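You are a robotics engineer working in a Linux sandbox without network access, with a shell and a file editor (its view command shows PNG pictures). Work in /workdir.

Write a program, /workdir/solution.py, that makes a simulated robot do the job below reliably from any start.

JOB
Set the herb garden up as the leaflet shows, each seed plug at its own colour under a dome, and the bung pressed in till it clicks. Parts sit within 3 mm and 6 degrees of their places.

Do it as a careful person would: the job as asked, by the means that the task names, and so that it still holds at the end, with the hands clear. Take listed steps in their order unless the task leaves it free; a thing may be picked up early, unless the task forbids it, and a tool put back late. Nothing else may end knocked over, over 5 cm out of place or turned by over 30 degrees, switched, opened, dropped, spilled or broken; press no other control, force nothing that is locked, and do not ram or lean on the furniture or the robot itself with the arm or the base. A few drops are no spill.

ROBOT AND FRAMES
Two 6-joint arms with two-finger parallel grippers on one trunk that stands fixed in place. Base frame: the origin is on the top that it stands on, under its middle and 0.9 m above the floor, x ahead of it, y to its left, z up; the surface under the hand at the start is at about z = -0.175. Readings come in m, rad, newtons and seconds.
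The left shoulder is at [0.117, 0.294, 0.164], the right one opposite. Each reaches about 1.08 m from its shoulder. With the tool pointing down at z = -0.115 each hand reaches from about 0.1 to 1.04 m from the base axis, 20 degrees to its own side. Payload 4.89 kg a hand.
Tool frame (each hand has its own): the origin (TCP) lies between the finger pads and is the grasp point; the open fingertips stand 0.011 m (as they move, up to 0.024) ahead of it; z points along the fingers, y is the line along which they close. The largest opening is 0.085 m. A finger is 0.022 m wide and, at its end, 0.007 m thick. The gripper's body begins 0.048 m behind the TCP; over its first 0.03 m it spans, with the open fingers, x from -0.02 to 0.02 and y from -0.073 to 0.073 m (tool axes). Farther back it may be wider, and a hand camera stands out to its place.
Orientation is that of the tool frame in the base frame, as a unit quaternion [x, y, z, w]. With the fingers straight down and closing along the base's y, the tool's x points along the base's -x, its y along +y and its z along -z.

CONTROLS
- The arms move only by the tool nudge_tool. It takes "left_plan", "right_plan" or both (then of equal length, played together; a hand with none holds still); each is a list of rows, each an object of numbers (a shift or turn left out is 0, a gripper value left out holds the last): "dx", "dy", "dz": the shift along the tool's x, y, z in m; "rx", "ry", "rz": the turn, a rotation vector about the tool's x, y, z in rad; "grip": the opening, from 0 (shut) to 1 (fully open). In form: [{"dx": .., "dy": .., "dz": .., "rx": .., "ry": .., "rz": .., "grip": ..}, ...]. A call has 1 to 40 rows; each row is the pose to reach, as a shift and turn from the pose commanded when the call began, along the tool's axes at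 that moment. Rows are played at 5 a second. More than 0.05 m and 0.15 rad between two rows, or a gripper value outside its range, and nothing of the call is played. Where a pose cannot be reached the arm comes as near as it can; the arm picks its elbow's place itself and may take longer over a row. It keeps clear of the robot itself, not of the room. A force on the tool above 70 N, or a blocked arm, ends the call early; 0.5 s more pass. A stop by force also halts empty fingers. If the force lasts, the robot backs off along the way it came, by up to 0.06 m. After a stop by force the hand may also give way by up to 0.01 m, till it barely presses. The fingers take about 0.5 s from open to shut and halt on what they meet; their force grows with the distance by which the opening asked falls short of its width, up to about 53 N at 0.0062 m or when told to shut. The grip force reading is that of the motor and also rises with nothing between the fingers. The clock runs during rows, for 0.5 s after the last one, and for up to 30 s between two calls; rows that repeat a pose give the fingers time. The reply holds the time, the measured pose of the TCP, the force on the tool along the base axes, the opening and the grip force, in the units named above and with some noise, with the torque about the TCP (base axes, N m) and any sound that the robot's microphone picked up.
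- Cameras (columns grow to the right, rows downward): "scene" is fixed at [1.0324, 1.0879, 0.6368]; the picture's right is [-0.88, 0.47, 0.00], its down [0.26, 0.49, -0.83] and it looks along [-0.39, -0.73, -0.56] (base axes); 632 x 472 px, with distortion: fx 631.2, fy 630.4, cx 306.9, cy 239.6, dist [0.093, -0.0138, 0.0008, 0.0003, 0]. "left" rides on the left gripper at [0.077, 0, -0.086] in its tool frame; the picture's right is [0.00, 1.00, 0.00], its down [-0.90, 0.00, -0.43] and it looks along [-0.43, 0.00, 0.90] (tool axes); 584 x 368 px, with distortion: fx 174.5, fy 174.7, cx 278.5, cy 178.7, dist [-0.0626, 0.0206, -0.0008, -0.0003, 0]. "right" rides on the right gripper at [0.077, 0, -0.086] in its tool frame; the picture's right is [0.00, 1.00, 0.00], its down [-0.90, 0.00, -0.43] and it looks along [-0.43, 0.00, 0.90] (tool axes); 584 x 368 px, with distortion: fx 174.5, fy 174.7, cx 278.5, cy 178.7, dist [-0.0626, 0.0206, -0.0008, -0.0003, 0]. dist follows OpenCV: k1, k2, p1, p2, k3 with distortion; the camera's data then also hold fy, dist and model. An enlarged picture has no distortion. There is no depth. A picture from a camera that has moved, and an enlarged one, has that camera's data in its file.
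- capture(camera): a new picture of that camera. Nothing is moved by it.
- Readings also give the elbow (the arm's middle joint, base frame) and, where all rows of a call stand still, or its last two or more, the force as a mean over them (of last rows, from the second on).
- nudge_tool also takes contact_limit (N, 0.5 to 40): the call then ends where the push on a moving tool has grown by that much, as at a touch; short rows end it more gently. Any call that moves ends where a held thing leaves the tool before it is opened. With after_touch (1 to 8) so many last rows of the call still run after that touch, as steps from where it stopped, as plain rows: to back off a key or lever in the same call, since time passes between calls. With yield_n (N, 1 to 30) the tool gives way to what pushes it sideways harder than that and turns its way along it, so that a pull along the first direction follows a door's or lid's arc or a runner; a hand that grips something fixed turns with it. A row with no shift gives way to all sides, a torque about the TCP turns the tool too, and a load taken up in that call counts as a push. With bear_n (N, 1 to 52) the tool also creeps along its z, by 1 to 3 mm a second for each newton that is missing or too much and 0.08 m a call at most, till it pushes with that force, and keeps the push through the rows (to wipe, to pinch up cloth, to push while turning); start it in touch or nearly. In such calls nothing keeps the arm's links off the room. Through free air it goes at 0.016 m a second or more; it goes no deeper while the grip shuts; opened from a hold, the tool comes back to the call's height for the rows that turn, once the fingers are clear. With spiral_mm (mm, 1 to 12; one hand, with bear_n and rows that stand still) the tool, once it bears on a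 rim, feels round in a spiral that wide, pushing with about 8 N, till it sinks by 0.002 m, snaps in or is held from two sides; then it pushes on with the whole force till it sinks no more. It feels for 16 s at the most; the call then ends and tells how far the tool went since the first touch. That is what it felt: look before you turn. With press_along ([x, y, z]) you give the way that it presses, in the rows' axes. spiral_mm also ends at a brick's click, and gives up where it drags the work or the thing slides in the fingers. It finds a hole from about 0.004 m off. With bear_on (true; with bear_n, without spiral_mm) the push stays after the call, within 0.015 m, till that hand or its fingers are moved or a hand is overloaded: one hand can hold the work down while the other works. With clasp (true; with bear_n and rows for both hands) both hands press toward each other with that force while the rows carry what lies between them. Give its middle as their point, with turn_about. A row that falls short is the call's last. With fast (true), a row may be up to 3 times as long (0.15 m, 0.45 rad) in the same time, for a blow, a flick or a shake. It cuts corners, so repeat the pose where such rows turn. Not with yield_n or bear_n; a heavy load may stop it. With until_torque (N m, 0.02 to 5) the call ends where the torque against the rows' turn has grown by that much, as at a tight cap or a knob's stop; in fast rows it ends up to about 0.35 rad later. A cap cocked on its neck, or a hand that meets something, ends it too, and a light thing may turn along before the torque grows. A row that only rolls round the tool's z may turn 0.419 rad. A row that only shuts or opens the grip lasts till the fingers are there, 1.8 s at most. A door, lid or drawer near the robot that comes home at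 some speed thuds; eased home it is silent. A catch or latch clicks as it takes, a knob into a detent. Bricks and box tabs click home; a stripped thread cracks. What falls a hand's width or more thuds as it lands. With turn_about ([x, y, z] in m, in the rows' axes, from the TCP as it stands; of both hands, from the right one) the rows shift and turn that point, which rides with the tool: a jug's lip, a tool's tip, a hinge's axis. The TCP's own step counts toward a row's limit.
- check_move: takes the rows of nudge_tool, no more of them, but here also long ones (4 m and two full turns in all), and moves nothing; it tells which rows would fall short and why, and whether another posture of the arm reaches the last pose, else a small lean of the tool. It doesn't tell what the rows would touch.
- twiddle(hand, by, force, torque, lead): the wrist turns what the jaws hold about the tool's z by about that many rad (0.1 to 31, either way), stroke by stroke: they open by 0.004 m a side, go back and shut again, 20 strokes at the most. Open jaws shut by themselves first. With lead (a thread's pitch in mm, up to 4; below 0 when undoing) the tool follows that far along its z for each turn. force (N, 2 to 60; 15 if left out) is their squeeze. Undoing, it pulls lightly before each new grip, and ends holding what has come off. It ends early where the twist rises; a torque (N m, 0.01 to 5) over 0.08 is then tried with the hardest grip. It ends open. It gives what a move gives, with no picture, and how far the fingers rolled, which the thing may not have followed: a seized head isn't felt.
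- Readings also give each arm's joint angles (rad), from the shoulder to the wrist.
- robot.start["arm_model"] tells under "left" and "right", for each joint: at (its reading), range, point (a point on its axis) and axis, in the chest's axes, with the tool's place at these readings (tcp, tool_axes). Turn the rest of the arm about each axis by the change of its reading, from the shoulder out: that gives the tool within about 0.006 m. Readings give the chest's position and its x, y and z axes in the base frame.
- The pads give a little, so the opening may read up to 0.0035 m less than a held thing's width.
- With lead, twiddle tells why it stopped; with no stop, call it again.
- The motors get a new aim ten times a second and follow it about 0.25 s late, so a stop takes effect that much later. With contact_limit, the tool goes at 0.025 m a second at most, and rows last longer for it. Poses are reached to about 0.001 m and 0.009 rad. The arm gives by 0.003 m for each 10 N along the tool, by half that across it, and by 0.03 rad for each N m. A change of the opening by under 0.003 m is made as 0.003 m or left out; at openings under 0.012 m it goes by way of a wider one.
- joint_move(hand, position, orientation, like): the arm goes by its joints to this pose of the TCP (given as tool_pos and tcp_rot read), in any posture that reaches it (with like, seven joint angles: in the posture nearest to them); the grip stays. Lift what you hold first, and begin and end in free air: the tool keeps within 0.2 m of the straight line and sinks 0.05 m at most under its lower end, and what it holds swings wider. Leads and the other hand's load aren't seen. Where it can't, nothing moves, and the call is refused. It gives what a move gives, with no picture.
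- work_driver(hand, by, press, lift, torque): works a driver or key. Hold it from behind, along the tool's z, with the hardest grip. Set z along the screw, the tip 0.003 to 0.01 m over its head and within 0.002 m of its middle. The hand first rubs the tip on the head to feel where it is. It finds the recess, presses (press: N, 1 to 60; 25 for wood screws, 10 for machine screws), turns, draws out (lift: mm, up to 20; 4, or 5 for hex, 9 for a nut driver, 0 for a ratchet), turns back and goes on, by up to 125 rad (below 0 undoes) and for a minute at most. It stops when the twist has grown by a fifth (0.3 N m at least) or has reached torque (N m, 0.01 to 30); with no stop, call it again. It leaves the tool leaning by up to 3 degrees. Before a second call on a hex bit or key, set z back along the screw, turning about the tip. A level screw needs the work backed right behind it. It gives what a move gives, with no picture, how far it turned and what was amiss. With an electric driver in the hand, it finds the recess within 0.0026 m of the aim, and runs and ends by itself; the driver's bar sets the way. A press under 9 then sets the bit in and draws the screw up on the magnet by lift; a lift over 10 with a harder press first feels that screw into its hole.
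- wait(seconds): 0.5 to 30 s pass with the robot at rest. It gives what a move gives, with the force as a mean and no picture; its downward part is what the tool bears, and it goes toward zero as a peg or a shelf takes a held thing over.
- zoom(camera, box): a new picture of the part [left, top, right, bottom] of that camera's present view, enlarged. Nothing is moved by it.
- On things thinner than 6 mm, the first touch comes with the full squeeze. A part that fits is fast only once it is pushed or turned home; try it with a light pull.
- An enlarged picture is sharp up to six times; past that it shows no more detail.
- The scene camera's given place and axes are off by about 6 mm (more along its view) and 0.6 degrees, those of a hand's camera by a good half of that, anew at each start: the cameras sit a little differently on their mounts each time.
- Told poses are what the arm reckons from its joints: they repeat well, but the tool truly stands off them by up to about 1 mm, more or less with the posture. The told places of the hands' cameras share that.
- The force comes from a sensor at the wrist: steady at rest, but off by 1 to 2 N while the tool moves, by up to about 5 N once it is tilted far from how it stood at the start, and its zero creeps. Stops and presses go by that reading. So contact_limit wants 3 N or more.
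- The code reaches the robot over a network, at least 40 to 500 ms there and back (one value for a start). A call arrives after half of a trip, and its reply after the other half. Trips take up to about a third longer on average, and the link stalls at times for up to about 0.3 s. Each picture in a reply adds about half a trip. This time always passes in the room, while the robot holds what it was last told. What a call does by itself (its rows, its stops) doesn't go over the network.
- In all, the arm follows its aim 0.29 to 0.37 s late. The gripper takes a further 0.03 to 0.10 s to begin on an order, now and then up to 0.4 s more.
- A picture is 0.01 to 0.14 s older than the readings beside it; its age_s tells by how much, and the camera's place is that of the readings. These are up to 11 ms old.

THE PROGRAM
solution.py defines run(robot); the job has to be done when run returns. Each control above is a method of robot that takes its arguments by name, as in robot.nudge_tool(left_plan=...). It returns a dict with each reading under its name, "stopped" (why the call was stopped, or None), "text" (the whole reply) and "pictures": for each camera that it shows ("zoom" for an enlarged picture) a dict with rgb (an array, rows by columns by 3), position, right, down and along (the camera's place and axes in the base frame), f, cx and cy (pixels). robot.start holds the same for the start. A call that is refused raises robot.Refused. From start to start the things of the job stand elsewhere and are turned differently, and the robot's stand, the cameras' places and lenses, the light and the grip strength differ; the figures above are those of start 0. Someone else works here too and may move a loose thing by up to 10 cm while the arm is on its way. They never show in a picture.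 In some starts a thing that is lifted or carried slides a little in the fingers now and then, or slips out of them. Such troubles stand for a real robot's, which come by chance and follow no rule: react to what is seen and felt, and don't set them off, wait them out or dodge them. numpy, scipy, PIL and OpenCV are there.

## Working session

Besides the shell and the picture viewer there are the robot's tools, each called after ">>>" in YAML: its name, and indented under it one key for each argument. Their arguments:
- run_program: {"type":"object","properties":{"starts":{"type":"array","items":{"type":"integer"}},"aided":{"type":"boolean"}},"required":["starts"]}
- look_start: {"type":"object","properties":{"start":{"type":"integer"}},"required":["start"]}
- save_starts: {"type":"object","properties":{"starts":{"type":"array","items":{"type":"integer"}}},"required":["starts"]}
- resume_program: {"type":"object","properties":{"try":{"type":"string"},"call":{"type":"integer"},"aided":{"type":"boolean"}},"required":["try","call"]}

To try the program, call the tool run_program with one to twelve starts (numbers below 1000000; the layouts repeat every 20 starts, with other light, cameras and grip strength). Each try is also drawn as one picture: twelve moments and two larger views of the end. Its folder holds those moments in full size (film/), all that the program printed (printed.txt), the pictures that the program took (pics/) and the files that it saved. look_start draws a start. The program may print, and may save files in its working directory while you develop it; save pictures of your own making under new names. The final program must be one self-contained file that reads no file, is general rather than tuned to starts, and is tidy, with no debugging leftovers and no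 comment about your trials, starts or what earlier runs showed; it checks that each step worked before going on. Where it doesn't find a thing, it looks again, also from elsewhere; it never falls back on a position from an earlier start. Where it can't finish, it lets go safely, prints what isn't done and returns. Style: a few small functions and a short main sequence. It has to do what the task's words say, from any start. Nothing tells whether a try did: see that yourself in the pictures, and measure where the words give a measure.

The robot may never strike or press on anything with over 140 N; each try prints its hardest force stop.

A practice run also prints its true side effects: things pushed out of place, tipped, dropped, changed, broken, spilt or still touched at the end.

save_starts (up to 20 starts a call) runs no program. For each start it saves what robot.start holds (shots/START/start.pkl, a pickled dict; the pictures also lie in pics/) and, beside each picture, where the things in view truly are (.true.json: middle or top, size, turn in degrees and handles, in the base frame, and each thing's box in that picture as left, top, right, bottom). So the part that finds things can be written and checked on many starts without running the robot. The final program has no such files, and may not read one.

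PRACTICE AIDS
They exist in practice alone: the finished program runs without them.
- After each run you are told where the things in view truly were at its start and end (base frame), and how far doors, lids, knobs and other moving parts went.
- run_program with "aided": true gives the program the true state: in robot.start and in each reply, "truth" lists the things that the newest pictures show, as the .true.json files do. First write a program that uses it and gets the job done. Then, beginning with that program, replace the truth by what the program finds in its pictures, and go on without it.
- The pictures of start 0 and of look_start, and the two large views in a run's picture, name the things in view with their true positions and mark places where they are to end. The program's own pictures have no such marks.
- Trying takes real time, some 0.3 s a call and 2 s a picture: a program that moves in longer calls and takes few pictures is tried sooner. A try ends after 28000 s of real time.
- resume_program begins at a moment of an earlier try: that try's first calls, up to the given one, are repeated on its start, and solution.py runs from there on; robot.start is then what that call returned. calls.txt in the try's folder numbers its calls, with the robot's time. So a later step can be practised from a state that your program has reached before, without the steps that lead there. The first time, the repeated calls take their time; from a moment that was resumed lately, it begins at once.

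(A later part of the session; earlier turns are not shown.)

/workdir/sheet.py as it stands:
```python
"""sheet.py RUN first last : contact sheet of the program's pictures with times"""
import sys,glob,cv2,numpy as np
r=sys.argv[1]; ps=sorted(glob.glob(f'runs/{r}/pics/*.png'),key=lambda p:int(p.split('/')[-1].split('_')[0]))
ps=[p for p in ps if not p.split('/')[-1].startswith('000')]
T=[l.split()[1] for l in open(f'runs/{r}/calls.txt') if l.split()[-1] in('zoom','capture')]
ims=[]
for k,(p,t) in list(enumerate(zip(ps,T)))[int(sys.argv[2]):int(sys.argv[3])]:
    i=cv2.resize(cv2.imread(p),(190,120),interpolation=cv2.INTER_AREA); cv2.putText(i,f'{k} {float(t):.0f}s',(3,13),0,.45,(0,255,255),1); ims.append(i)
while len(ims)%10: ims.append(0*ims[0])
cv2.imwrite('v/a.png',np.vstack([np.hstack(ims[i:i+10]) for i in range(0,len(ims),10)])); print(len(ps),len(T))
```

View /workdir/v/a.png

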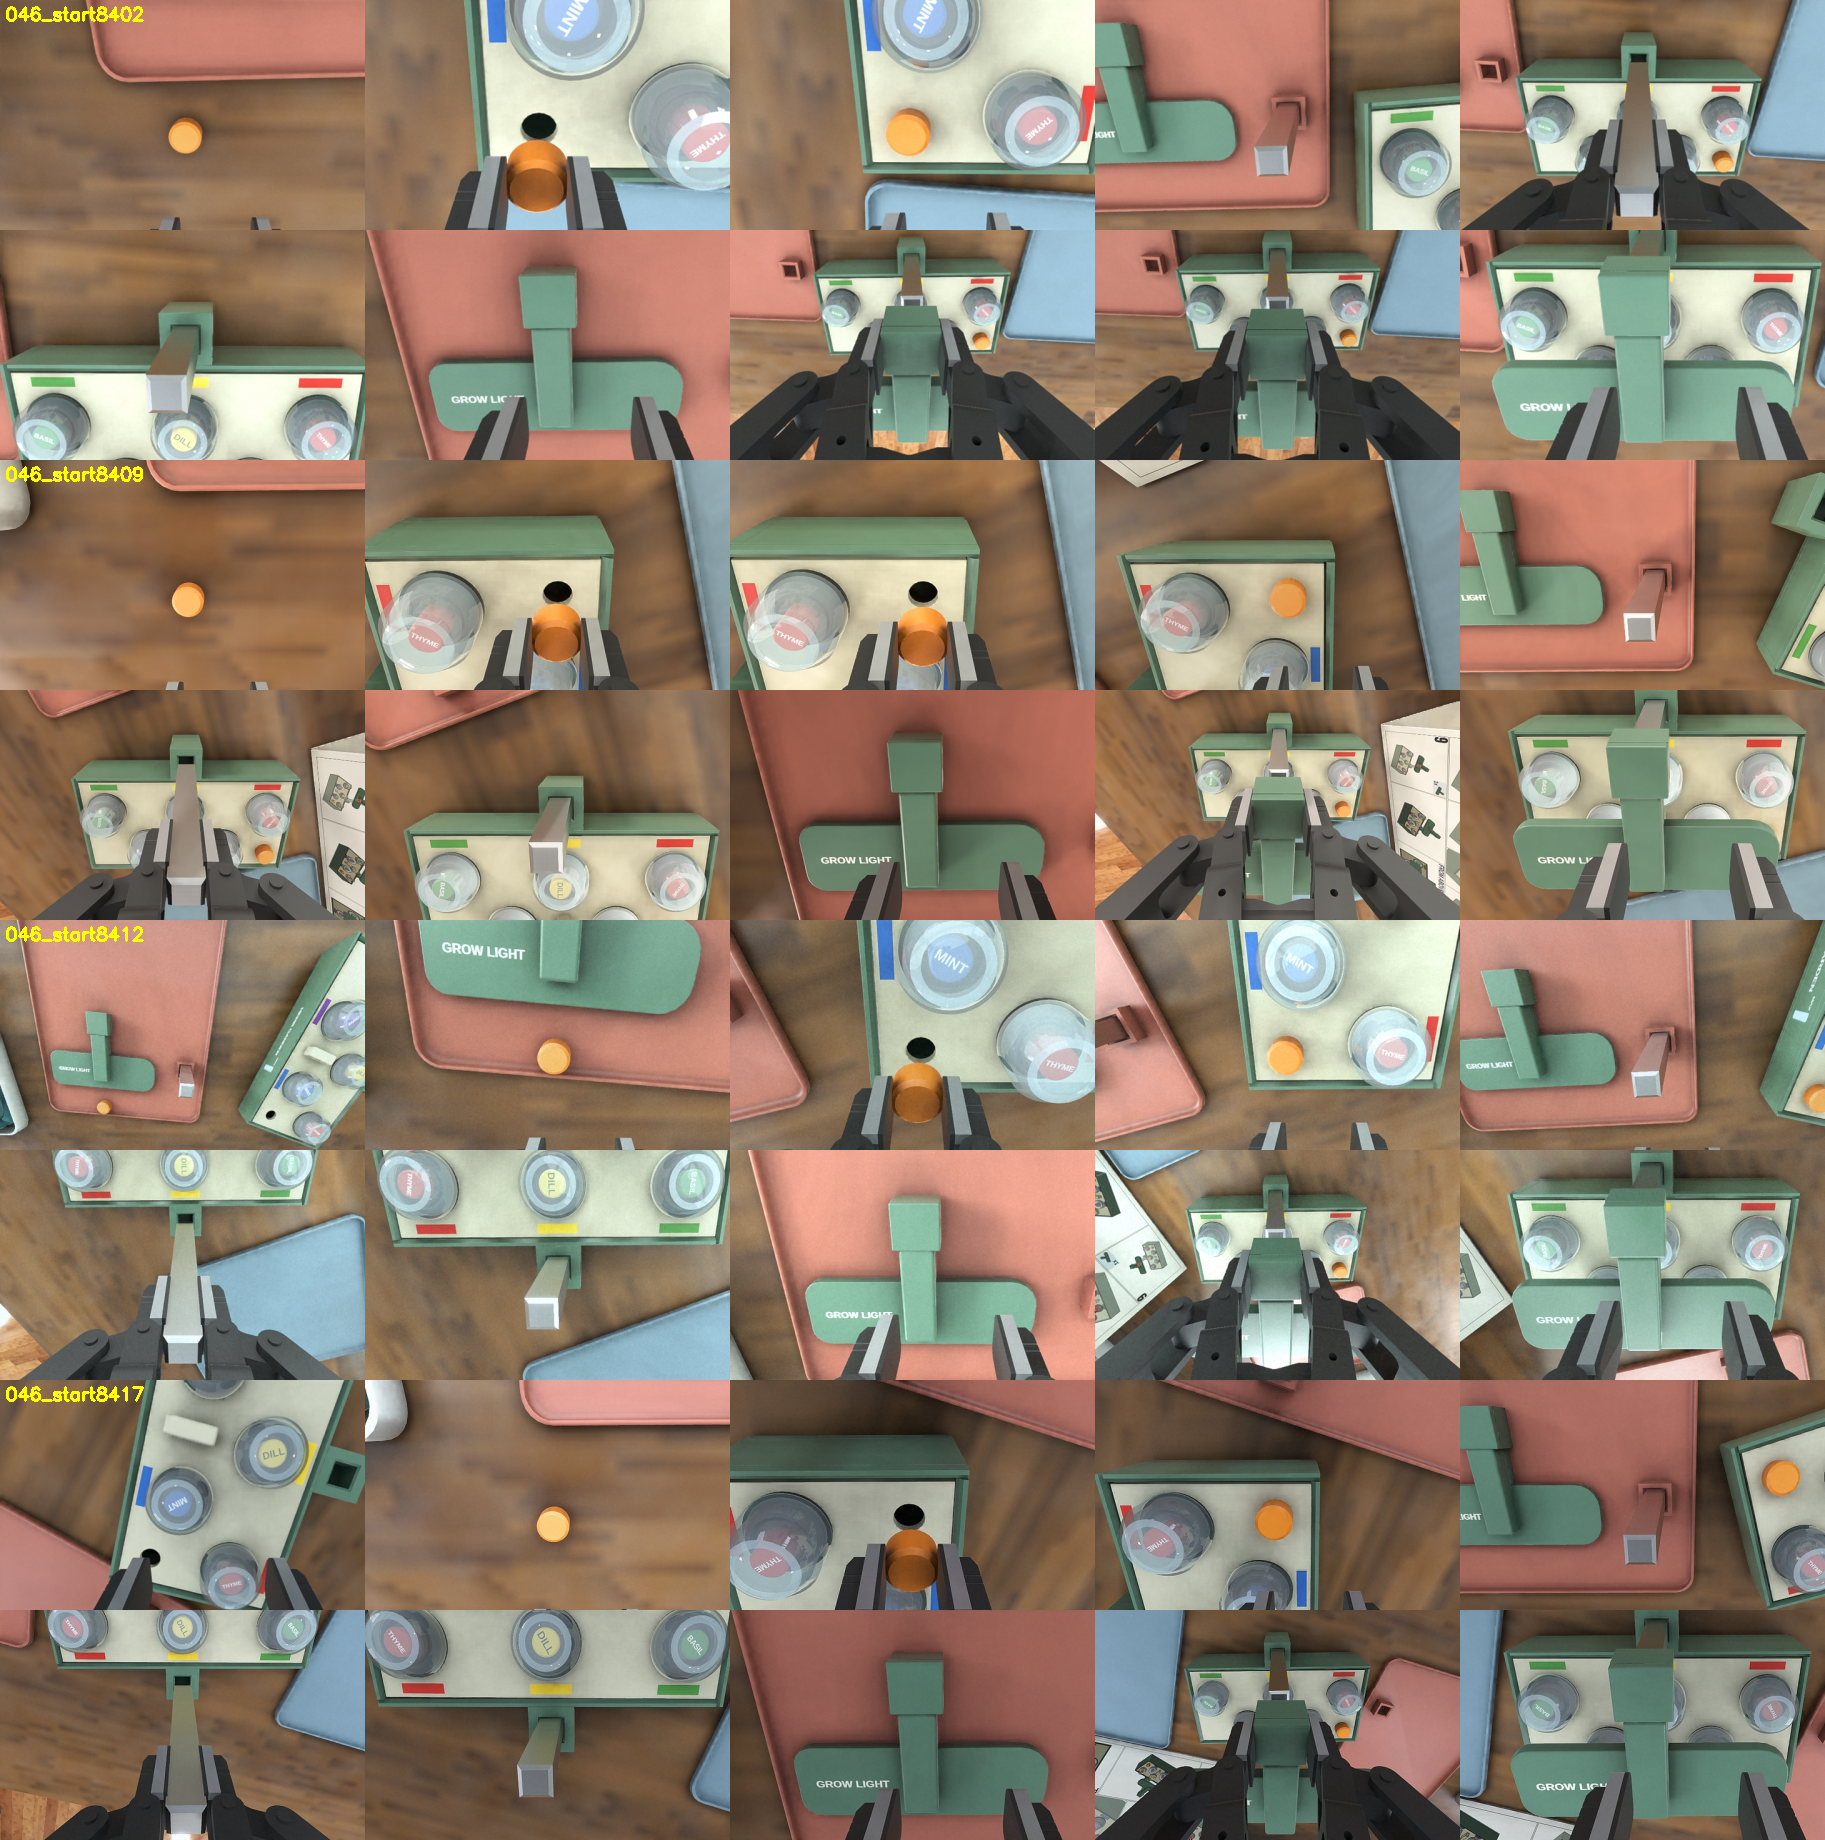

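```bash
cd /workdir && for r in 044_start8200 044_start8207 044_start8211 044_start8214 045_start8301 045_start8305 045_start8308 045_start8316 046_start8402 046_start8409 046_start8412 046_start8417; do echo -n "$r calls $(wc -l < runs/$r/calls.txt) pics "; python3 sheet.py $r 0 200; cp v/a.png v/s_$r.png; done
```

```text
044_start8200 calls 515 pics 80 80
044_start8207 calls 531 pics 83 83
044_start8211 calls 794 pics 168 168
044_start8214 calls 545 pics 88 88
045_start8301 calls 534 pics 83 83
045_start8305 calls 524 pics 79 79
045_start8308 calls 523 pics 83 83
045_start8316 calls 545 pics 88 88
046_start8402 calls 527 pics 84 84
046_start8409 calls 518 pics 80 80
046_start8412 calls 517 pics 80 80
046_start8417 calls 550 pics 88 88
```

View /workdir/v/s_046_start8402.png

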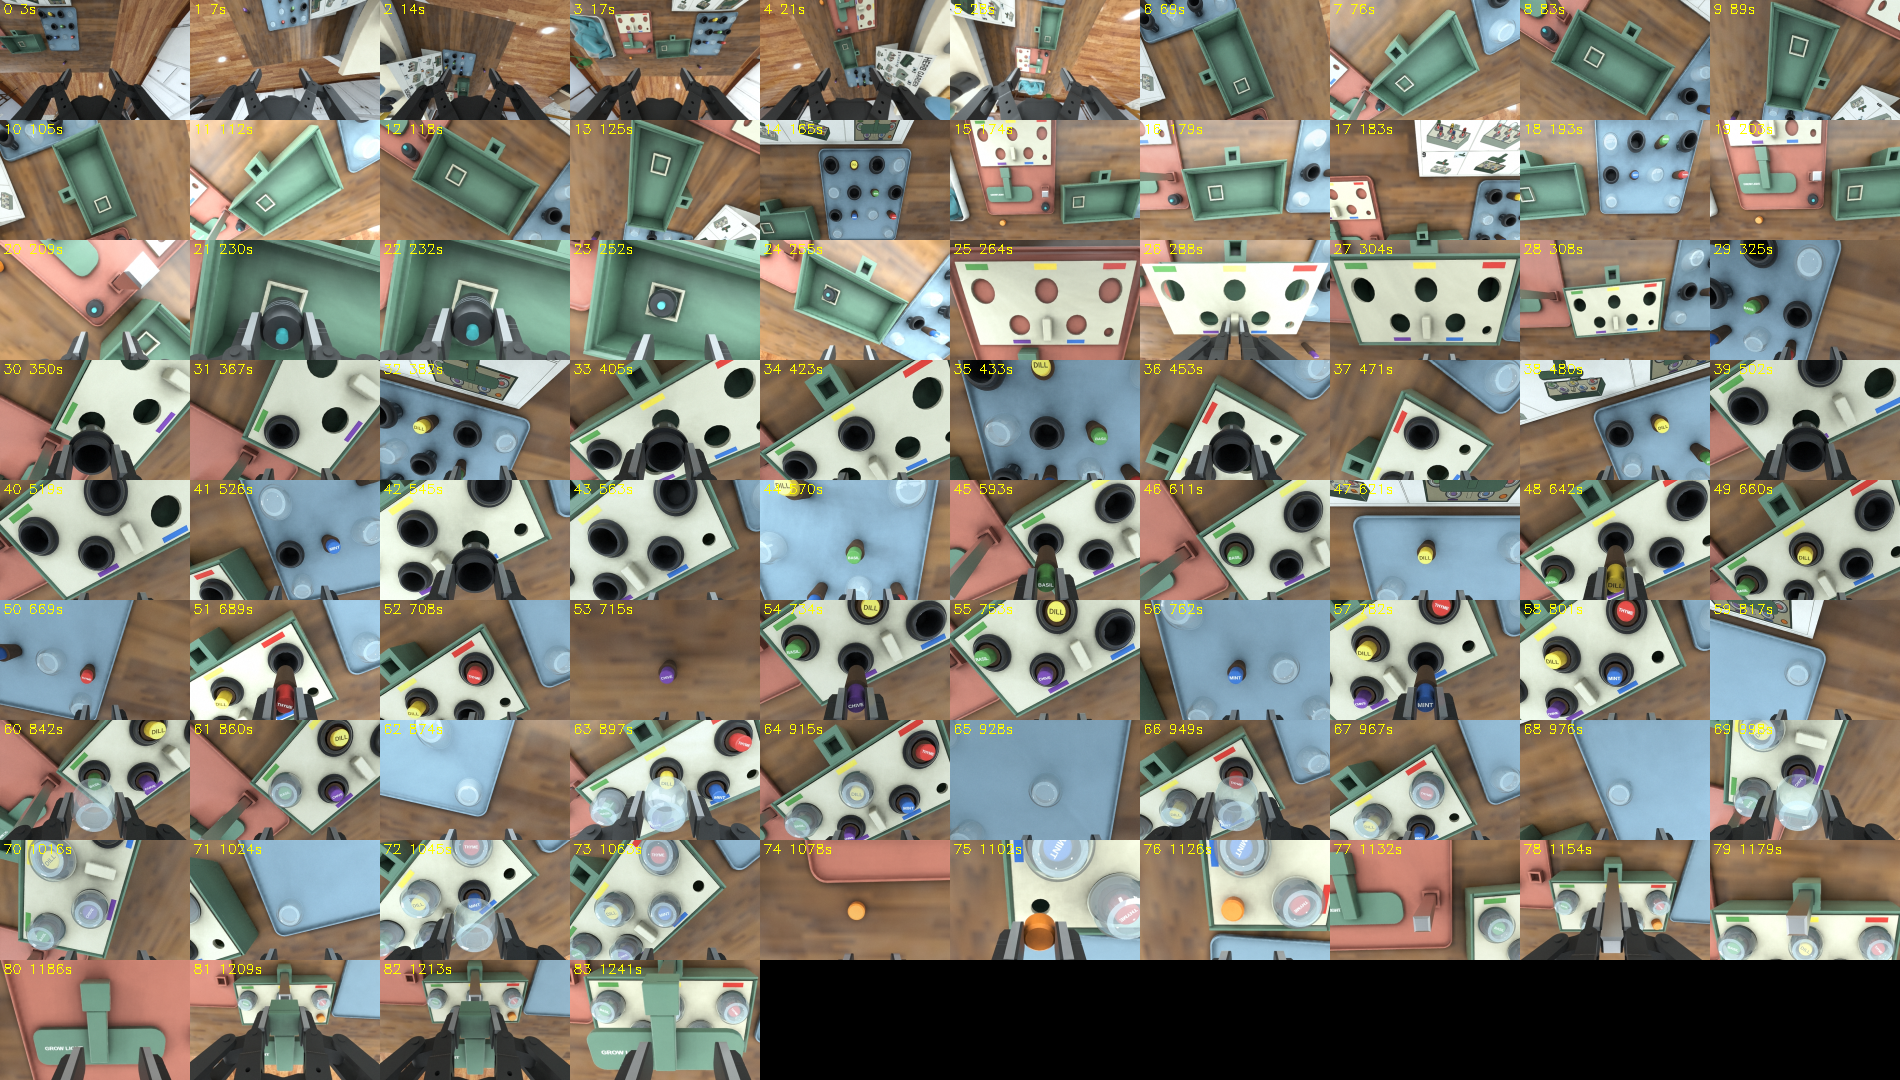

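View /workdir/v/s_046_start8417.png

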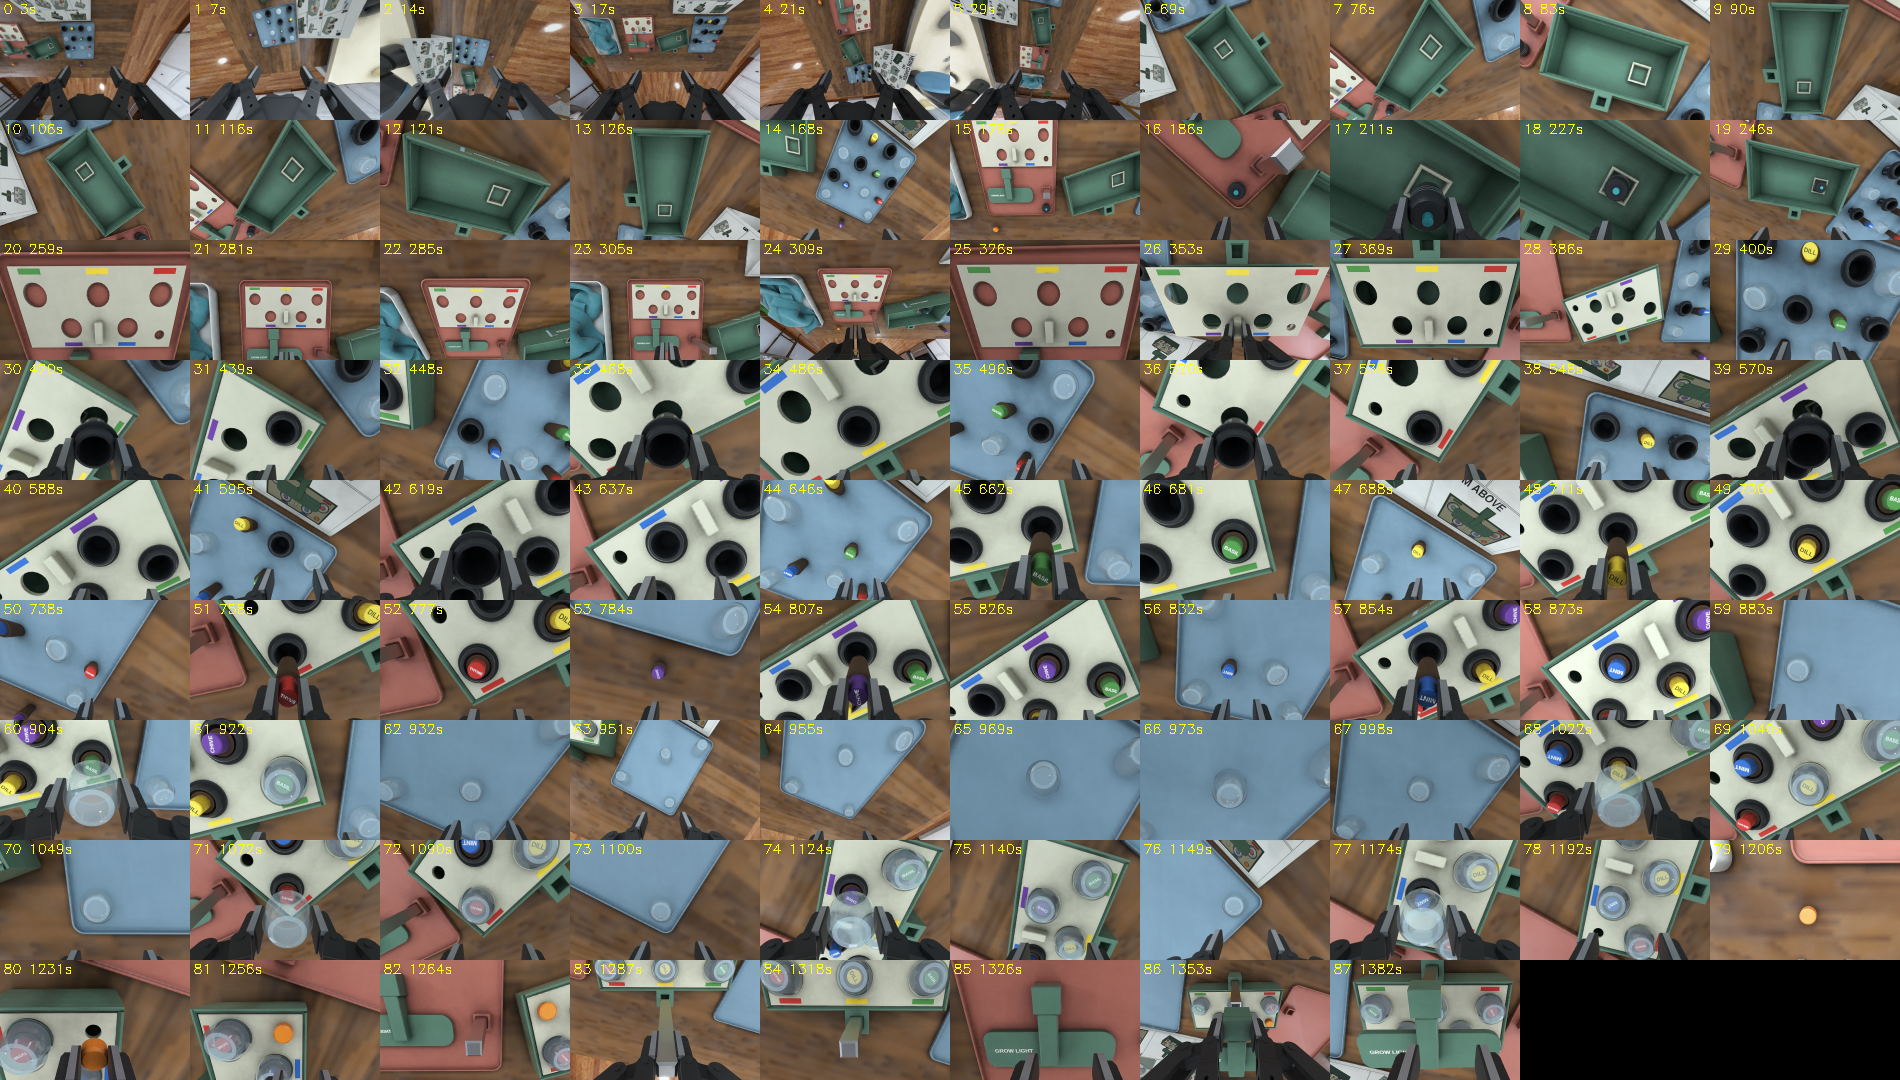

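```bash
cd /workdir && awk '$2>=245 && $2<=372' runs/046_start8417/calls.txt | tr '\n' ';'; echo; echo; awk '$2>=920 && $2<=1025' runs/046_start8417/calls.txt | tr '\n' ';'; echo; wc -l src/*.py; cat src/d_job.py
```

```text
73 245.3 s nudge_tool;74 245.7 s zoom;75 252.3 s nudge_tool;76 257.4 s nudge_tool;77 258.6 s nudge_tool;78 259.1 s zoom;79 261.4 s nudge_tool;80 263.2 s nudge_tool;81 264.8 s nudge_tool;82 266.4 s nudge_tool;83 270.4 s nudge_tool;84 272.6 s nudge_tool;85 275.6 s nudge_tool;86 277.3 s nudge_tool;87 280.4 s nudge_tool;88 280.7 s zoom;89 284.5 s nudge_tool;90 284.8 s zoom;91 304.8 s nudge_tool;92 305.2 s zoom;93 309.1 s nudge_tool;94 309.4 s zoom;95 325.9 s nudge_tool;96 326.3 s zoom;97 329.0 s nudge_tool;98 330.8 s nudge_tool;99 332.4 s nudge_tool;100 334.0 s nudge_tool;101 338.0 s nudge_tool;102 339.6 s nudge_tool;103 344.9 s nudge_tool;104 349.9 s nudge_tool;105 351.0 s nudge_tool;106 352.6 s nudge_tool;107 352.9 s zoom;108 355.9 s nudge_tool;109 357.5 s nudge_tool;110 359.1 s nudge_tool;111 360.6 s nudge_tool;112 363.4 s nudge_tool;113 365.0 s nudge_tool;114 367.2 s nudge_tool;115 369.0 s nudge_tool;116 369.4 s zoom;

356 921.3 s nudge_tool;357 921.6 s zoom;358 931.3 s nudge_tool;359 931.7 s zoom;360 934.2 s nudge_tool;361 935.8 s nudge_tool;362 940.0 s nudge_tool;363 941.5 s nudge_tool;364 943.1 s nudge_tool;365 945.3 s nudge_tool;366 947.1 s nudge_tool;367 950.4 s nudge_tool;368 950.7 s zoom;369 954.5 s nudge_tool;370 954.8 s zoom;371 969.1 s nudge_tool;372 969.4 s zoom;373 973.1 s nudge_tool;374 973.4 s zoom;375 998.1 s nudge_tool;376 998.4 s zoom;377 1000.9 s nudge_tool;378 1002.7 s nudge_tool;379 1004.3 s nudge_tool;380 1005.8 s nudge_tool;381 1010.0 s nudge_tool;382 1012.2 s nudge_tool;383 1017.8 s nudge_tool;384 1019.1 s nudge_tool;385 1020.3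 s nudge_tool;386 1021.8 s nudge_tool;387 1022.2 s zoom;
  249 src/a_kit.py
  416 src/b_sight.py
  196 src/c_arm.py
  351 src/d_job.py
  504 src/e_main.py
 1716 total


# ---------------------------------------------------------------- the table

SMALL = ('pump', 'cup', 'dome', 'bung', *SEEDS)
BODY = Shape(cone('any', 60, 60, 0, 900), *[cone('any', 80, 80, 0, 230, 60, y) for y in (-420, 420)],
             block('any', 360, 3000, -900, -5))
HAND = len(gripper_balls(0))


class Bench:
    """The robot and what it knows of the table."""

    def __init__(self, robot):
        readings = dict(robot.start)
        self.arms = [Arm(robot, name, readings) for name in ('left', 'right')]
        self.loose, self.built, self.scenery = [], [], []
        self.missing = []   # loose things that are no longer where they were
        self.faint = []     # finds that a closer look did not bear out
        self.spots = []     # level places where a part may be put down
        self.level = None

    @property
    def things(self):
        return self.loose + self.built + self.scenery

    def other(self, arm):
        return self.arms[arm.side > 0]

    def cost(self, arm, tool, opening, margin=7 * MM, ignore=None):
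        """Near 0 for an easy pose with the margin clear all round, over 1 where something would be touched."""
        posture = arm.balls(tool, opening)
        if posture is None:
            return 9
        balls, roll = posture
        room = [(thing.distance(balls[:, :3]) - balls[:, 3]).min() for thing in self.things if thing is not ignore]
        room += [(BODY.distance(balls[:HAND + 18, :3]) - balls[:HAND + 18, 3]).min(),
                 max((apart(balls, parked) - .03 for _, parked in self.other(arm).rests), default=1),
                 (balls[:, 2] - balls[:, 3]).min() - self.level + margin / 2]
        return min(max(1 - min(room) / margin, 0), 8) + .02 * abs(roll) + .2 * max(abs(roll) - 2.5, 0)

    def travel(self, arm, goal, opening=None):
        """Up, across above everything on the way, and down to the goal. Tells whether the hand got there."""
        start = arm.pose
        load = gripper_balls(arm.opening)[:48:4, :3]
        if arm.held:
            load = np.vstack([load, carry(arm.hold, arm.held.shape.rims[::2, :3])])

        def route(height):
            ends = [raised(pose, max(height - pose[2, 3], 0)) for pose in (start, goal)]
            return ends[:1] + arm.sweep(*ends)

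        def is_clear(poses, limit):
            points = np.vstack([carry(pose, load) for pose in poses])
            return (points[:, 2].min() > self.level + .072
                    and all(thing.distance(points).min() > .022 for thing in self.loose + self.built)
                    and all(self.cost(arm, pose, arm.opening) < limit for pose in poses[1:]))

        heights = np.arange(min(start[2, 3], goal[2, 3]), self.level + .42, .02)
        limits = (max(min(self.cost(arm, goal, arm.opening), .9) + .1, .5), .7)
        routes = (route(height) for limit, height in product(limits, heights) if is_clear(route(height), limit))
        poses = next(routes, None)
        if poses is None or not self.make_way(arm, poses + [goal]):
            return False
        if gap(arm.pose, start) > .02:
            return self.travel(arm, goal, opening)
        poses = between(start, poses[0], .03) + poses + poses[-1:] + between(poses[-1], goal, .03) + [goal] * 2
        arm.follow(poses, opening)
        if arm.overloaded:
            self.scenery.append(Thing('obstacle', frame(arm.pose[:3, 3])))
        return gap(arm.pose, goal) < 6 * MM

    def way_out(self, arm, rest):
        """The highest way to the rest that is clear, or else the least hindered one."""
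        start = arm.pose
        heights = np.linspace(max(rest[2, 3], start[2, 3]), min(self.level + .12, start[2, 3]), 8)
        tops = [raised(start, height - start[2, 3]) for height in heights]
        return min((between(start, top, .035) + [top] + arm.sweep(top, rest) + [rest] for top in tops),
                   key=lambda poses: sum(max(self.cost(arm, pose, arm.opening, .03) - .5, 0) for pose in poses))

    def make_way(self, arm, poses, mutual=True):
        """Sends the other arm to a rest from which it does not hinder these poses. Tells whether they are free."""
        other = self.other(arm)
        needed = np.vstack([posture[0] for pose in poses if (posture := arm.balls(pose, .085))] or [[9] * 4])
        rest, _ = max(other.rests, key=lambda rest: min(apart(needed, rest[1]), .08) - .01 * gap(rest[0], other.pose))
        if gap(other.pose, rest) < .02:
            return True
        route = self.way_out(other, rest)
        if mutual and any(gap(arm.pose, pose) < .02 for pose, _ in arm.rests):
            self.make_way(other, route, False)
        other.follow(route)
        posture = other.balls(other.pose, .085)
        return posture is None or apart(needed, posture[0]) > 0

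    def withdraw(self):
        """Takes both hands up and aside."""
        for arm in self.arms:
            if arm.rests:
                self.travel(arm, arm.rests[len(arm.rests) // 2][0])

    def survey(self):
        """Finds the table, the leaflet and the tank, trues both cameras and notes the loose parts."""
        guess = self.arms[0].pose[2, 3] - .32
        views = [view for arm in self.arms for view in arm.look_round(raised(arm.pose, .1))]
        self.level = table_height(views, guess) - 4 * MM
        self.scenery = find_leaflet(views, self.level)
        for arm in self.arms:
            rests = [frame(arm.base * (1, 1, 0), (0, 0, arm.side * swing)) @ pointing((.44, 0, self.level + .4), 0)
                     for swing in (-.2, 0, .3, .6, .9)]
            rests = [pose for pose in rests if self.cost(arm, pose, .085, .025) < .5] or rests[:1]
            arm.rests = [(pose, arm.balls(pose, .085)[0]) for pose in rests]
        if not (self.scenery and self.measure_tank(views)):
            self.withdraw()
            views += [view for arm in self.arms for view in arm.look_round(arm.pose)]
            self.scenery = self.scenery or find_leaflet(views, self.level)
            if not self.measure_tank(views):
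                raise Stuck('the tank was not found')
        tank, views = self.built[0], [view.develop() for view in views]
        self.level = tank.pose[2, 3]
        ring = [carry(tank.pose @ spin(k * PI / 12), (.2, 0, 0)) for k in range(24)]
        self.spots = sorted(ring, key=lambda spot: patchiness(views, spot))[:8]
        for leaflet in self.scenery[:1]:
            fit(leaflet, views, (12, 8, 4), STANDING + (0, 0, 0, .02, 0, 0, 0, 0))
            self.scenery.append(Thing('lee', leaflet.pose @ inverse(SLOPE)))
        views = [view.without([tank]) for view in views]
        for kind in GRASPS:
            found = find(kind, views, self.level + 3 * MM, 8 if kind in ('cup', 'dome', 'post') else 4)
            self.note(thing for thing in found if thing.score > .22)
        self.take_stock()
        return tank

    def take_stock(self):
        """Looks closer at the crowd of small parts and at faint finds. The tall post must be known from the outset."""
        crowd = np.median([thing.middle for thing in self.loose if thing.kind in SMALL] or [self.guide.middle], axis=0)
        if view := self.visit(crowd, .36, .16):
            self.scan(view, SMALL, crowd, .22)
        self.faint = sorted((thing for thing in self.loose if not thing.is_distinct), key=lambda thing: -thing.score)
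        self.loose = [thing for thing in self.loose if thing.is_distinct]
        for thing in self.faint:
            if thing.kind in self.lacking and (view := self.visit(thing.middle, .36, .16)):
                self.scan(view, self.lacking, thing.middle, .22)
        self.candidates('post')

    @property
    def lacking(self):
        return Counter(KIT) - Counter(thing.kind for thing in self.loose + self.built)

    def measure_tank(self, views):
        """Finds the tank by its outline and trues both cameras on it. Tells whether that worked."""
        found = find('tank', [view.plain() for view in views], self.level, 3)
        self.built = [tank for tank in found if tank.score > .4][:1]
        return bool(self.built) and all(self.true_camera(arm, self.built[0]) for arm in self.arms)

    def true_camera(self, arm, tank):
        """Fits the camera's colour cast and mounting to pictures of the tank from several sides."""
        views, middle = [], carry(tank.pose, (0, .01, .05))
        for yaw, lean in ((-1.9, .35), (-.6, -.35), (.6, .35), (1.9, -.35)):
            poses = [arm.viewpoint(middle, .3, yaw * turn, lean * tilt) for turn in (1, .6) for tilt in (1, -1, 0)]
            pose = next((pose for pose in poses if self.cost(arm, pose, .085, .02) < .5), None)
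            if pose is not None and self.travel(arm, pose):
                views.append(arm.look(tank.points()))
        if len(views) < 2:
            return False
        arm.cast[:] = colour_cast(views, tank)
        views = [view.develop() for view in views]
        return fit(tank, views, (20, 12, 8, 5, 3, 2, 1.5, 1), STANDING, camera=arm.correction).score > .4

    def note(self, found):
        """Enters finds among the loose things, in the stead of what was noted at their places."""
        def weight(thing):
            return thing.score * (1.5 if thing.shape.turns == 1 or thing.tilt > .3 else 1)

        for thing in sorted(found, key=weight):
            if self.is_in_range(thing.middle) and not self.is_on_garden(thing):
                rivals = [other for other in self.loose if thing.overlaps(other) or other.overlaps(thing)]
                if all((other.kind == thing.kind and other.tilt < .3) or weight(other) < weight(thing)
                       for other in rivals):
                    self.loose = [other for other in self.loose if other not in rivals] + [thing]

    def scan(self, view, kinds, centre, reach):
        for kind in kinds:
            found = find(kind, [view], self.level + 3 * MM, 5, centre, reach)
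            self.note(thing for thing in found if thing.is_distinct)

    def visit(self, target, distance, reach, lean=0):
        """A picture of the target's surroundings, taken by an empty hand; None if neither gets there."""
        def effort(way):
            arm, pose = way
            return (self.cost(arm, pose, arm.opening, .02) + gap(arm.pose, pose) / 5 + abs(pose[1, 3] - arm.base[1]) / 4
                    + abs(wrap(heading(pose) - heading(arm.pose))) / 30)

        ways = [(arm, arm.viewpoint(target, distance, yaw, lean))
                for arm in self.arms if not arm.held for yaw in np.arange(-3, 3.1, .5)]
        for arm, pose in sorted(ways, key=effort)[:3]:
            if self.cost(arm, pose, arm.opening, .02) < .6 and self.travel(arm, pose):
                return arm.look(around(target, reach))
        return None

    def stereo(self, target, distance, reach):
        """Pictures of the target from two sides, as far as they can be had."""
        return [view for lean in (.35, -.35) if (view := self.visit(target, distance, reach, lean))]

    def is_possible(self, thing):
        """Whether the thing rests on something and runs into nothing."""
        points = thing.points()
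        foot = points[:, 2].min() - self.level
        gaps = {other: other.distance(points) for other in self.things}
        hollow = ('deck', 'cup') if thing.kind in SEEDS else ('deck',)
        is_borne = foot < 17 * MM or min(map(min, gaps.values())) < 4 * MM
        return (is_borne and foot > -5 * MM and self.is_in_range(thing.middle)
                and all(np.mean(gaps[other] < -2 * MM) < .1 for other in gaps if other.kind not in hollow))

    def recheck(self, views, centre):
        """Follows the loose things round the centre; those that are gone are noted as missing."""
        for thing in [thing for thing in self.loose if np.linalg.norm(thing.middle - centre) < .16]:
            others = [other for other in self.built + self.loose if other is not thing]
            if any(view.sample(view.clear, thing.points())[1].all() for view in views):
                seen = fit(copy(thing), [view.plain() for view in views], (8, 4, 2, 1), LOOSE, others)
                if seen.score > .3:
                    thing.pose = seen.pose
                else:
                    self.miss(thing)

    def guesses(self, last, views, reach):
        """The poses in which a thing may lie near its last one, the likeliest first."""
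        known, guide = self.built + self.loose, self.guide
        views = [view.without(known) for view in views]
        floors = [self.level + 3 * MM]
        if guide.distance(np.r_[last.middle[:2], guide.middle[2]]) < reach + .04:
            floors.append(guide.pose[2, 3] + (6 if guide.kind == 'deck' else 12) * MM)
        count = 6 if reach > .1 else 14
        found = [thing for view, floor in product(views, floors)
                 for thing in find_fallen(last.kind, view, np.r_[last.middle[:2], floor], reach, count)]
        found += [last] if views else []
        for thing in found:
            fit(thing, views, (8, 5, 3, 1.5, 1, .6), FALLEN, self.built)
            steady = min(abs(thing.tilt - tilt) for tilt in (0, 1.37, 1.53, PI)) < .1
            thing.score = all_round(thing, views, known) * (1 if steady else .87)
            if thing.kind in ('pump', *SEEDS) and reach < .1:
                thing.score *= .5 + .5 * np.mean([tip_shown(thing, view, known) for view in views])
        return sorted(filter(self.is_possible, found), key=lambda thing: -thing.score)

    def seek(self, last):
        """Looks for a thing that may now lie in any way near its last pose: first widely, then closely."""
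        centre, span, spots = np.r_[last.middle[:2], self.level + .03], last.shape.span, []
        views = self.stereo(centre, .29, .15)
        self.recheck(views, centre)
        for rough in self.guesses(copy(last), views, .16):
            is_new = all(np.linalg.norm(rough.middle - spot) > .035 for spot in spots)
            if is_new and rough.score > .15 and len(spots) < 3:
                spots.append(rough.middle)
                views = self.stereo(rough.middle, .18 + span, 1.3 * span + .015)
                for thing in self.guesses(rough, views, span / 2 + .01)[:1]:
                    if thing.score > .4:
                        thing.sought = True
                        self.loose.append(thing)
                        return True
        return False

    def miss(self, thing):
        """Strikes the thing off, to be looked for afresh; as a last resort if it may have been a false find."""
        self.loose = [other for other in self.loose if other is not thing]
        (self.missing if thing.score > .5 or thing.sought else self.faint).append(thing)

    def candidates(self, kind):
        """The loose things of a kind. While none is known, the hands look over the table bit by bit."""
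        def known():
            return [thing for thing in self.loose if thing.kind == kind]

        for thing in [thing for thing in self.missing if thing.kind == kind]:
            if kind in self.lacking:
                self.missing.remove(thing)
                self.seek(thing)
        centre = self.built[0].pose[:3, 3]
        stations = [spot for spot in ground(centre, .42, .21, self.level).reshape(-1, 3) if self.is_in_range(spot, .5)]
        stations.sort(key=lambda spot: np.linalg.norm(spot - centre))
        for spot in stations:
            if not known() and (view := self.visit(spot, .38, .16)):
                self.scan(view, self.lacking, spot, .22)
        for spot in [thing.pose[:3, 3] for thing in self.faint if thing.kind == kind] + stations:
            if not known():
                self.seek(Thing(kind, frame(spot)))
        return known()

    def is_in_range(self, point, reach=.6):
        """Whether the point is on the open table round the tank."""
        spot = np.r_[point[:2], self.level + .01]
        return (np.linalg.norm(spot - self.built[0].pose[:3, 3]) < reach and spot[0] > -.05
                and all(solid.distance(spot) > 0 for solid in (BODY, *self.scenery)))

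    def is_on_garden(self, thing):
        return (abs(carry(inverse(self.built[0].pose), thing.middle)[:2]) < (.14, .08)).all()

    def take(self, thing):
        """Strikes the thing off, and remembers the level place that it leaves free."""
        self.loose.remove(thing)
        foot = thing.points()[:, 2].min()
        if foot < self.level + 8 * MM and thing.kind != 'post' and not self.is_on_garden(thing):
            offsets = [(-.06, 0, 0), (0, 0, 0), (.06, 0, 0)] if thing.kind == 'deck' else [thing.shape.middle]
            self.spots += [np.r_[spot[:2], foot] for spot in carry(thing.pose, offsets)]

    def free_spots(self, thing):
        """Level places near the thing with much room round them."""
        def room(spot):
            return min(other.distance(spot + .02 * UP) for other in self.things if other is not thing)

        spots = sorted(self.spots, key=lambda spot: min(room(spot), .11) - .1 * np.linalg.norm(spot - thing.middle))
        return [spot for spot in spots[-6:] if room(spot) > .03]

    @property
    def guide(self):
        """The part by which the garden is followed."""
        return next((thing for thing in self.built if thing.kind == 'deck'), self.built[0])

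    def track(self, view, cover=()):
        """Follows the garden by its deck, should it have been nudged. Tells whether it is still about there."""
        guide = self.guide
        seen, others = Thing(guide.kind, guide.pose), [thing for thing in (*self.built, *cover) if thing is not guide]
        if guide.kind == 'deck':
            seen = max((fit(copy(seen), [view], (*coarse, 1, .6), SEATED, others) for coarse in ((4, 2), (1.5,))),
                       key=lambda deck: deck.score)
        if judge(seen, [view], others, .03) < (.33 if guide.kind == 'deck' else .12):
            return False
        self.shift(seen.pose @ inverse(guide.pose))
        return True

    def shift(self, change):
        for thing in self.built:
            thing.pose = change @ thing.pose

    def regard(self):
        """A picture of the whole garden, which is searched for and measured anew."""
        tank, guide = self.built[0], self.guide
        for distance, reach in ((.3, .14), (.38, .22), (.44, .3)):
            if view := self.visit(guide.pose[:3, 3], distance, reach):
                found = [copy(guide), *find(guide.kind, [view], guide.pose[2, 3], 4, guide.pose[:3, 3], .3)]
                for seen in found:
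                    seen.pose = raised(seen.pose, guide.pose[2, 3] - seen.pose[2, 3])
                    others = [Thing(thing.kind, seen.pose @ inverse(guide.pose) @ thing.pose)
                              for thing in self.built if thing is not guide]
                    fit(seen, [view], (4, 2, 1, .6), SEATED, others=others)
                best = max(found, key=lambda seen: seen.score)
                if best.score > .4:
                    self.shift(best.pose @ inverse(guide.pose))
                    if fit(tank, [view], (1.5, 1, .6), SEATED, others=self.built[1:]).score > .25:
                        return view
        raise Stuck('the garden was not found as it had been left')


def apart(balls, others):
    return (np.linalg.norm(balls[:, None, :3] - others[:, :3], axis=2) - balls[:, 3:] - others[:, 3]).min()
```

>>> run_program:
  starts: [8503,8504,8506,8510]

```text
start 8503: the program ran to its end; ended at 1174 s after 521 calls; force stops 0; side effects: none; picture: runs/047_start8503/film.png
truly, at the start (base frame, m): herb garden tank middle [0.574, 0.021, -0.14], turned 4.0 degrees; little water pump middle [0.628, -0.142, -0.149], turned 88.0 degrees; planting deck middle [0.424, -0.236, -0.158], turned 88.0 degrees; black net cup middle [0.404, 0.259, -0.15], turned 90.0 degrees; basil seed plug middle [0.478, 0.387, -0.144], turned 90.0 degrees; clear sprouting dome middle [0.404, 0.451, -0.154], turned 90.0 degrees; black net cup middle [0.404, 0.387, -0.15], turned 90.0 degrees; chive seed plug middle [0.613, 0.361, -0.144], turned 29.0 degrees; clear sprouting dome middle [0.478, 0.259, -0.154], turned 90.0 degrees; black net cup middle [0.478, 0.323, -0.15], turned 90.0 degrees; dill seed plug middle [0.404, 0.323, -0.144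], turned 90.0 degrees; clear sprouting dome middle [0.552, 0.387, -0.154], turned 90.0 degrees; black net cup middle [0.478, 0.451, -0.15], turned 90.0 degrees; mint seed plug middle [0.552, 0.323, -0.144], turned 90.0 degrees; clear sprouting dome middle [0.626, 0.259, -0.154], turned 90.0 degrees; black net cup middle [0.552, 0.259, -0.15], turned 90.0 degrees
truly, at the end (base frame, m): herb garden tank middle [0.574, 0.021, -0.14], turned 4.0 degrees; little water pump middle [0.514, 0.0, -0.141], turned 78.0 degrees; planting deck middle [0.575, 0.004, -0.1], turned 4.0 degrees; black net cup middle [0.53, -0.026, -0.116], turned 64.0 degrees; basil seed plug middle [0.481, 0.022, -0.106], turned 49.0 degrees; clear sprouting dome middle [0.482, 0.021, -0.087], turned 35.0 degrees; black net cup middle [0.481, 0.021, -0.116], turned 48.0 degrees; chive seed plug middle [0.53, -0.025, -0.106], turned -12.0 degrees; clear sprouting dome middle [0.624, -0.019, -0.087], turned 94.0 degrees; black net cup middle [0.573, 0.028, -0.116], turned 64.0 degrees; dill seed plug middle [0.573, 0.028, -0.106], turned 64.0 degrees; clear sprouting dome middle [0.574, 0.028, -0.087], turned 33.0 degrees; black net cup middle [0.624, -0.019, -0.116], turned 35.0 degrees; mint seed plug middle [0.624, -0.018, -0.106], turned 64.0 degrees; clear sprouting dome middle [0.531, -0.026, -0.087], turned 79.0 degrees; black net cup middle [0.665, 0.035, -0.116], turned 64.0 degrees

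start 8504: the program ran to its end; ended at 1160 s after 515 calls; force stops 0; side effects: none; picture: runs/047_start8504/film.png
truly, at the start (base frame, m): herb garden tank middle [0.569, 0.087, -0.14], turned 163.0 degrees; little water pump middle [0.621, -0.142, -0.149], turned 90.0 degrees; planting deck middle [0.418, -0.241, -0.158], turned 90.0 degrees; black net cup middle [0.404, 0.259, -0.15], turned 90.0 degrees; basil seed plug middle [0.478, 0.387, -0.144], turned 90.0 degrees; clear sprouting dome middle [0.404, 0.451, -0.154], turned 90.0 degrees; black net cup middle [0.404, 0.387, -0.15], turned 90.0 degrees; chive seed plug middle [0.782, 0.291, -0.148], turned -6.0 degrees; clear sprouting dome middle [0.478, 0.259, -0.154], turned 90.0 degrees; black net cup middle [0.478, 0.323, -0.15], turned 90.0 degrees; dill seed plug middle [0.404, 0.323, -0.144], turned 90.0 degrees; clear sprouting dome middle [0.552, 0.387, -0.154], turned 90.0 degrees; black net cup middle [0.478, 0.451, -0.15], turned 90.0 degrees; mint seed plug middle [0.552, 0.323, -0.144], turned 90.0 degrees; clear sprouting dome middle [0.626, 0.259, -0.154], turned 90.0 degrees; black net cup middle [0.552, 0.259, -0.15], turned 90.0 degrees
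truly, at the end (base frame, m): herb garden tank middle [0.569, 0.087, -0.14], turned 163.0 degrees; little water pump middle [0.631, 0.085, -0.141], turned 73.0 degrees; planting deck middle [0.574, 0.102, -0.1], turned 163.0 degrees; black net cup middle [0.626, 0.114, -0.116], turned 73.0 degrees; basil seed plug middle [0.656, 0.052, -0.106], turned 58.0 degrees; clear sprouting dome middle [0.656, 0.052, -0.087], turned 44.0 degrees; black net cup middle [0.656, 0.052, -0.116], turned 57.0 degrees; chive seed plug middle [0.627, 0.114, -0.106], turned -23.0 degrees; clear sprouting dome middle [0.626, 0.114, -0.087], turned 44.0 degrees; black net cup middle [0.567, 0.078, -0.116], turned 74.0 degrees; dill seed plug middle [0.567, 0.078, -0.106], turned 74.0 degrees; clear sprouting dome middle [0.568, 0.077, -0.087], turned 13.0 degrees; black net cup middle [0.538, 0.14, -0.116], turned 43.0 degrees; mint seed plug middle [0.537, 0.14, -0.106], turned 73.0 degrees; clear sprouting dome middle [0.48, 0.105, -0.087], turned 73.0 degrees; black net cup middle [0.479, 0.106, -0.116], turned 73.0 degrees

start 8506: the program ran to its end; ended at 1138 s after 513 calls; force stops 0; side effects: none; picture: runs/047_start8506/film.png
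truly, at the start (base frame, m): herb garden tank middle [0.584, 0.032, -0.14], turned -165.0 degrees; little water pump middle [0.617, -0.164, -0.149], turned 94.0 degrees; planting deck middle [0.422, -0.277, -0.158], turned 94.0 degrees; black net cup middle [0.404, 0.259, -0.15], turned 90.0 degrees; basil seed plug middle [0.478, 0.387, -0.144], turned 90.0 degrees; clear sprouting dome middle [0.404, 0.451, -0.154], turned 90.0 degrees; black net cup middle [0.404, 0.387, -0.15], turned 90.0 degrees; chive seed plug middle [0.646, 0.388, -0.144], turned -99.0 degrees; clear sprouting dome middle [0.478, 0.259, -0.154], turned 90.0 degrees; black net cup middle [0.478, 0.323, -0.15], turned 90.0 degrees; dill seed plug middle [0.404, 0.323, -0.144], turned 90.0 degrees; clear sprouting dome middle [0.552, 0.387, -0.154], turned 90.0 degrees; black net cup middle [0.478, 0.451, -0.15], turned 90.0 degrees; mint seed plug middle [0.563, 0.326, -0.144], turned -151.0 degrees; clear sprouting dome middle [0.626, 0.259, -0.154], turned 90.0 degrees; black net cup middle [0.552, 0.259, -0.15], turned 90.0 degrees
truly, at the end (base frame, m): herb garden tank middle [0.584, 0.032, -0.14], turned -165.0 degrees; little water pump middle [0.638, 0.063, -0.141], turned 169.0 degrees; planting deck middle [0.581, 0.048, -0.1], turned -165.0 degrees; black net cup middle [0.531, 0.06, -0.116], turned 61.0 degrees; basil seed plug middle [0.676, 0.049, -0.106], turned 61.0 degrees; clear sprouting dome middle [0.588, 0.024, -0.087], turned 31.0 degrees; black net cup middle [0.676, 0.049, -0.116], turned 60.0 degrees; chive seed plug middle [0.618, 0.086, -0.106], turned -129.0 degrees; clear sprouting dome middle [0.618, 0.085, -0.087], turned 106.0 degrees; black net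 cup middle [0.499, 0.0, -0.116], turned 75.0 degrees; dill seed plug middle [0.588, 0.024, -0.106], turned 60.0 degrees; clear sprouting dome middle [0.499, 0.0, -0.087], turned 60.0 degrees; black net cup middle [0.588, 0.024, -0.116], turned 31.0 degrees; mint seed plug middle [0.531, 0.06, -0.106], turned 179.0 degrees; clear sprouting dome middle [0.531, 0.061, -0.087], turned 105.0 degrees; black net cup middle [0.618, 0.085, -0.116], turned 75.0 degrees

start 8510: the program ran to its end; ended at 1207 s after 540 calls; force stops 0; side effects: none; picture: runs/047_start8510/film.png
truly, at the start (base frame, m): herb garden tank middle [0.528, -0.051, -0.14], turned 149.0 degrees; little water pump middle [0.628, -0.264, -0.149], turned 86.0 degrees; planting deck middle [0.418, -0.348, -0.158], turned 86.0 degrees; black net cup middle [0.404, 0.159, -0.15], turned 90.0 degrees; basil seed plug middle [0.478, 0.287, -0.144], turned 90.0 degrees; clear sprouting dome middle [0.404, 0.351, -0.154], turned 90.0 degrees; black net cup middle [0.404, 0.287, -0.15], turned 90.0 degrees; chive seed plug middle [0.613, 0.261, -0.144], turned 5.0 degrees; clear sprouting dome middle [0.478, 0.159, -0.154], turned 90.0 degrees; black net cup middle [0.478, 0.223, -0.15], turned 90.0 degrees; dill seed plug middle [0.404, 0.223, -0.144], turned 90.0 degrees; clear sprouting dome middle [0.552, 0.287, -0.154], turned 90.0 degrees; black net cup middle [0.478, 0.351, -0.15], turned 90.0 degrees; mint seed plug middle [0.552, 0.223, -0.144], turned 90.0 degrees; clear sprouting dome middle [0.626, 0.159, -0.154], turned 90.0 degrees; black net cup middle [0.552, 0.159, -0.15], turned 90.0 degrees
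truly, at the end (base frame, m): herb garden tank middle [0.528, -0.051, -0.14], turned 149.0 degrees; little water pump middle [0.588, -0.068, -0.141], turned 70.0 degrees; planting deck middle [0.538, -0.037, -0.1], turned 149.0 degrees; black net cup middle [0.591, -0.039, -0.116], turned 78.0 degrees; basil seed plug middle [0.604, -0.104, -0.106], turned 61.0 degrees; clear sprouting dome middle [0.605, -0.104, -0.087], turned 43.0 degrees; black net cup middle [0.512, 0.008, -0.116], turned 60.0 degrees; chive seed plug middle [0.591, -0.039, -0.106], turned -26.0 degrees; clear sprouting dome middle [0.513, 0.008, -0.087], turned 75.0 degrees; black net cup middle [0.525, -0.058, -0.116], turned 77.0 degrees; dill seed plug middle [0.525, -0.058, -0.106], turned 75.0 degrees; clear sprouting dome middle [0.447, -0.012, -0.087], turned 60.0 degrees; black net cup middle [0.605, -0.103, -0.116], turned 42.0 degrees; mint seed plug middle [0.513, 0.008, -0.106], turned 134.0 degrees; clear sprouting dome middle [0.591, -0.039, -0.087], turned 75.0 degrees; black net cup middle [0.447, -0.012, -0.116], turned 75.0 degrees
```

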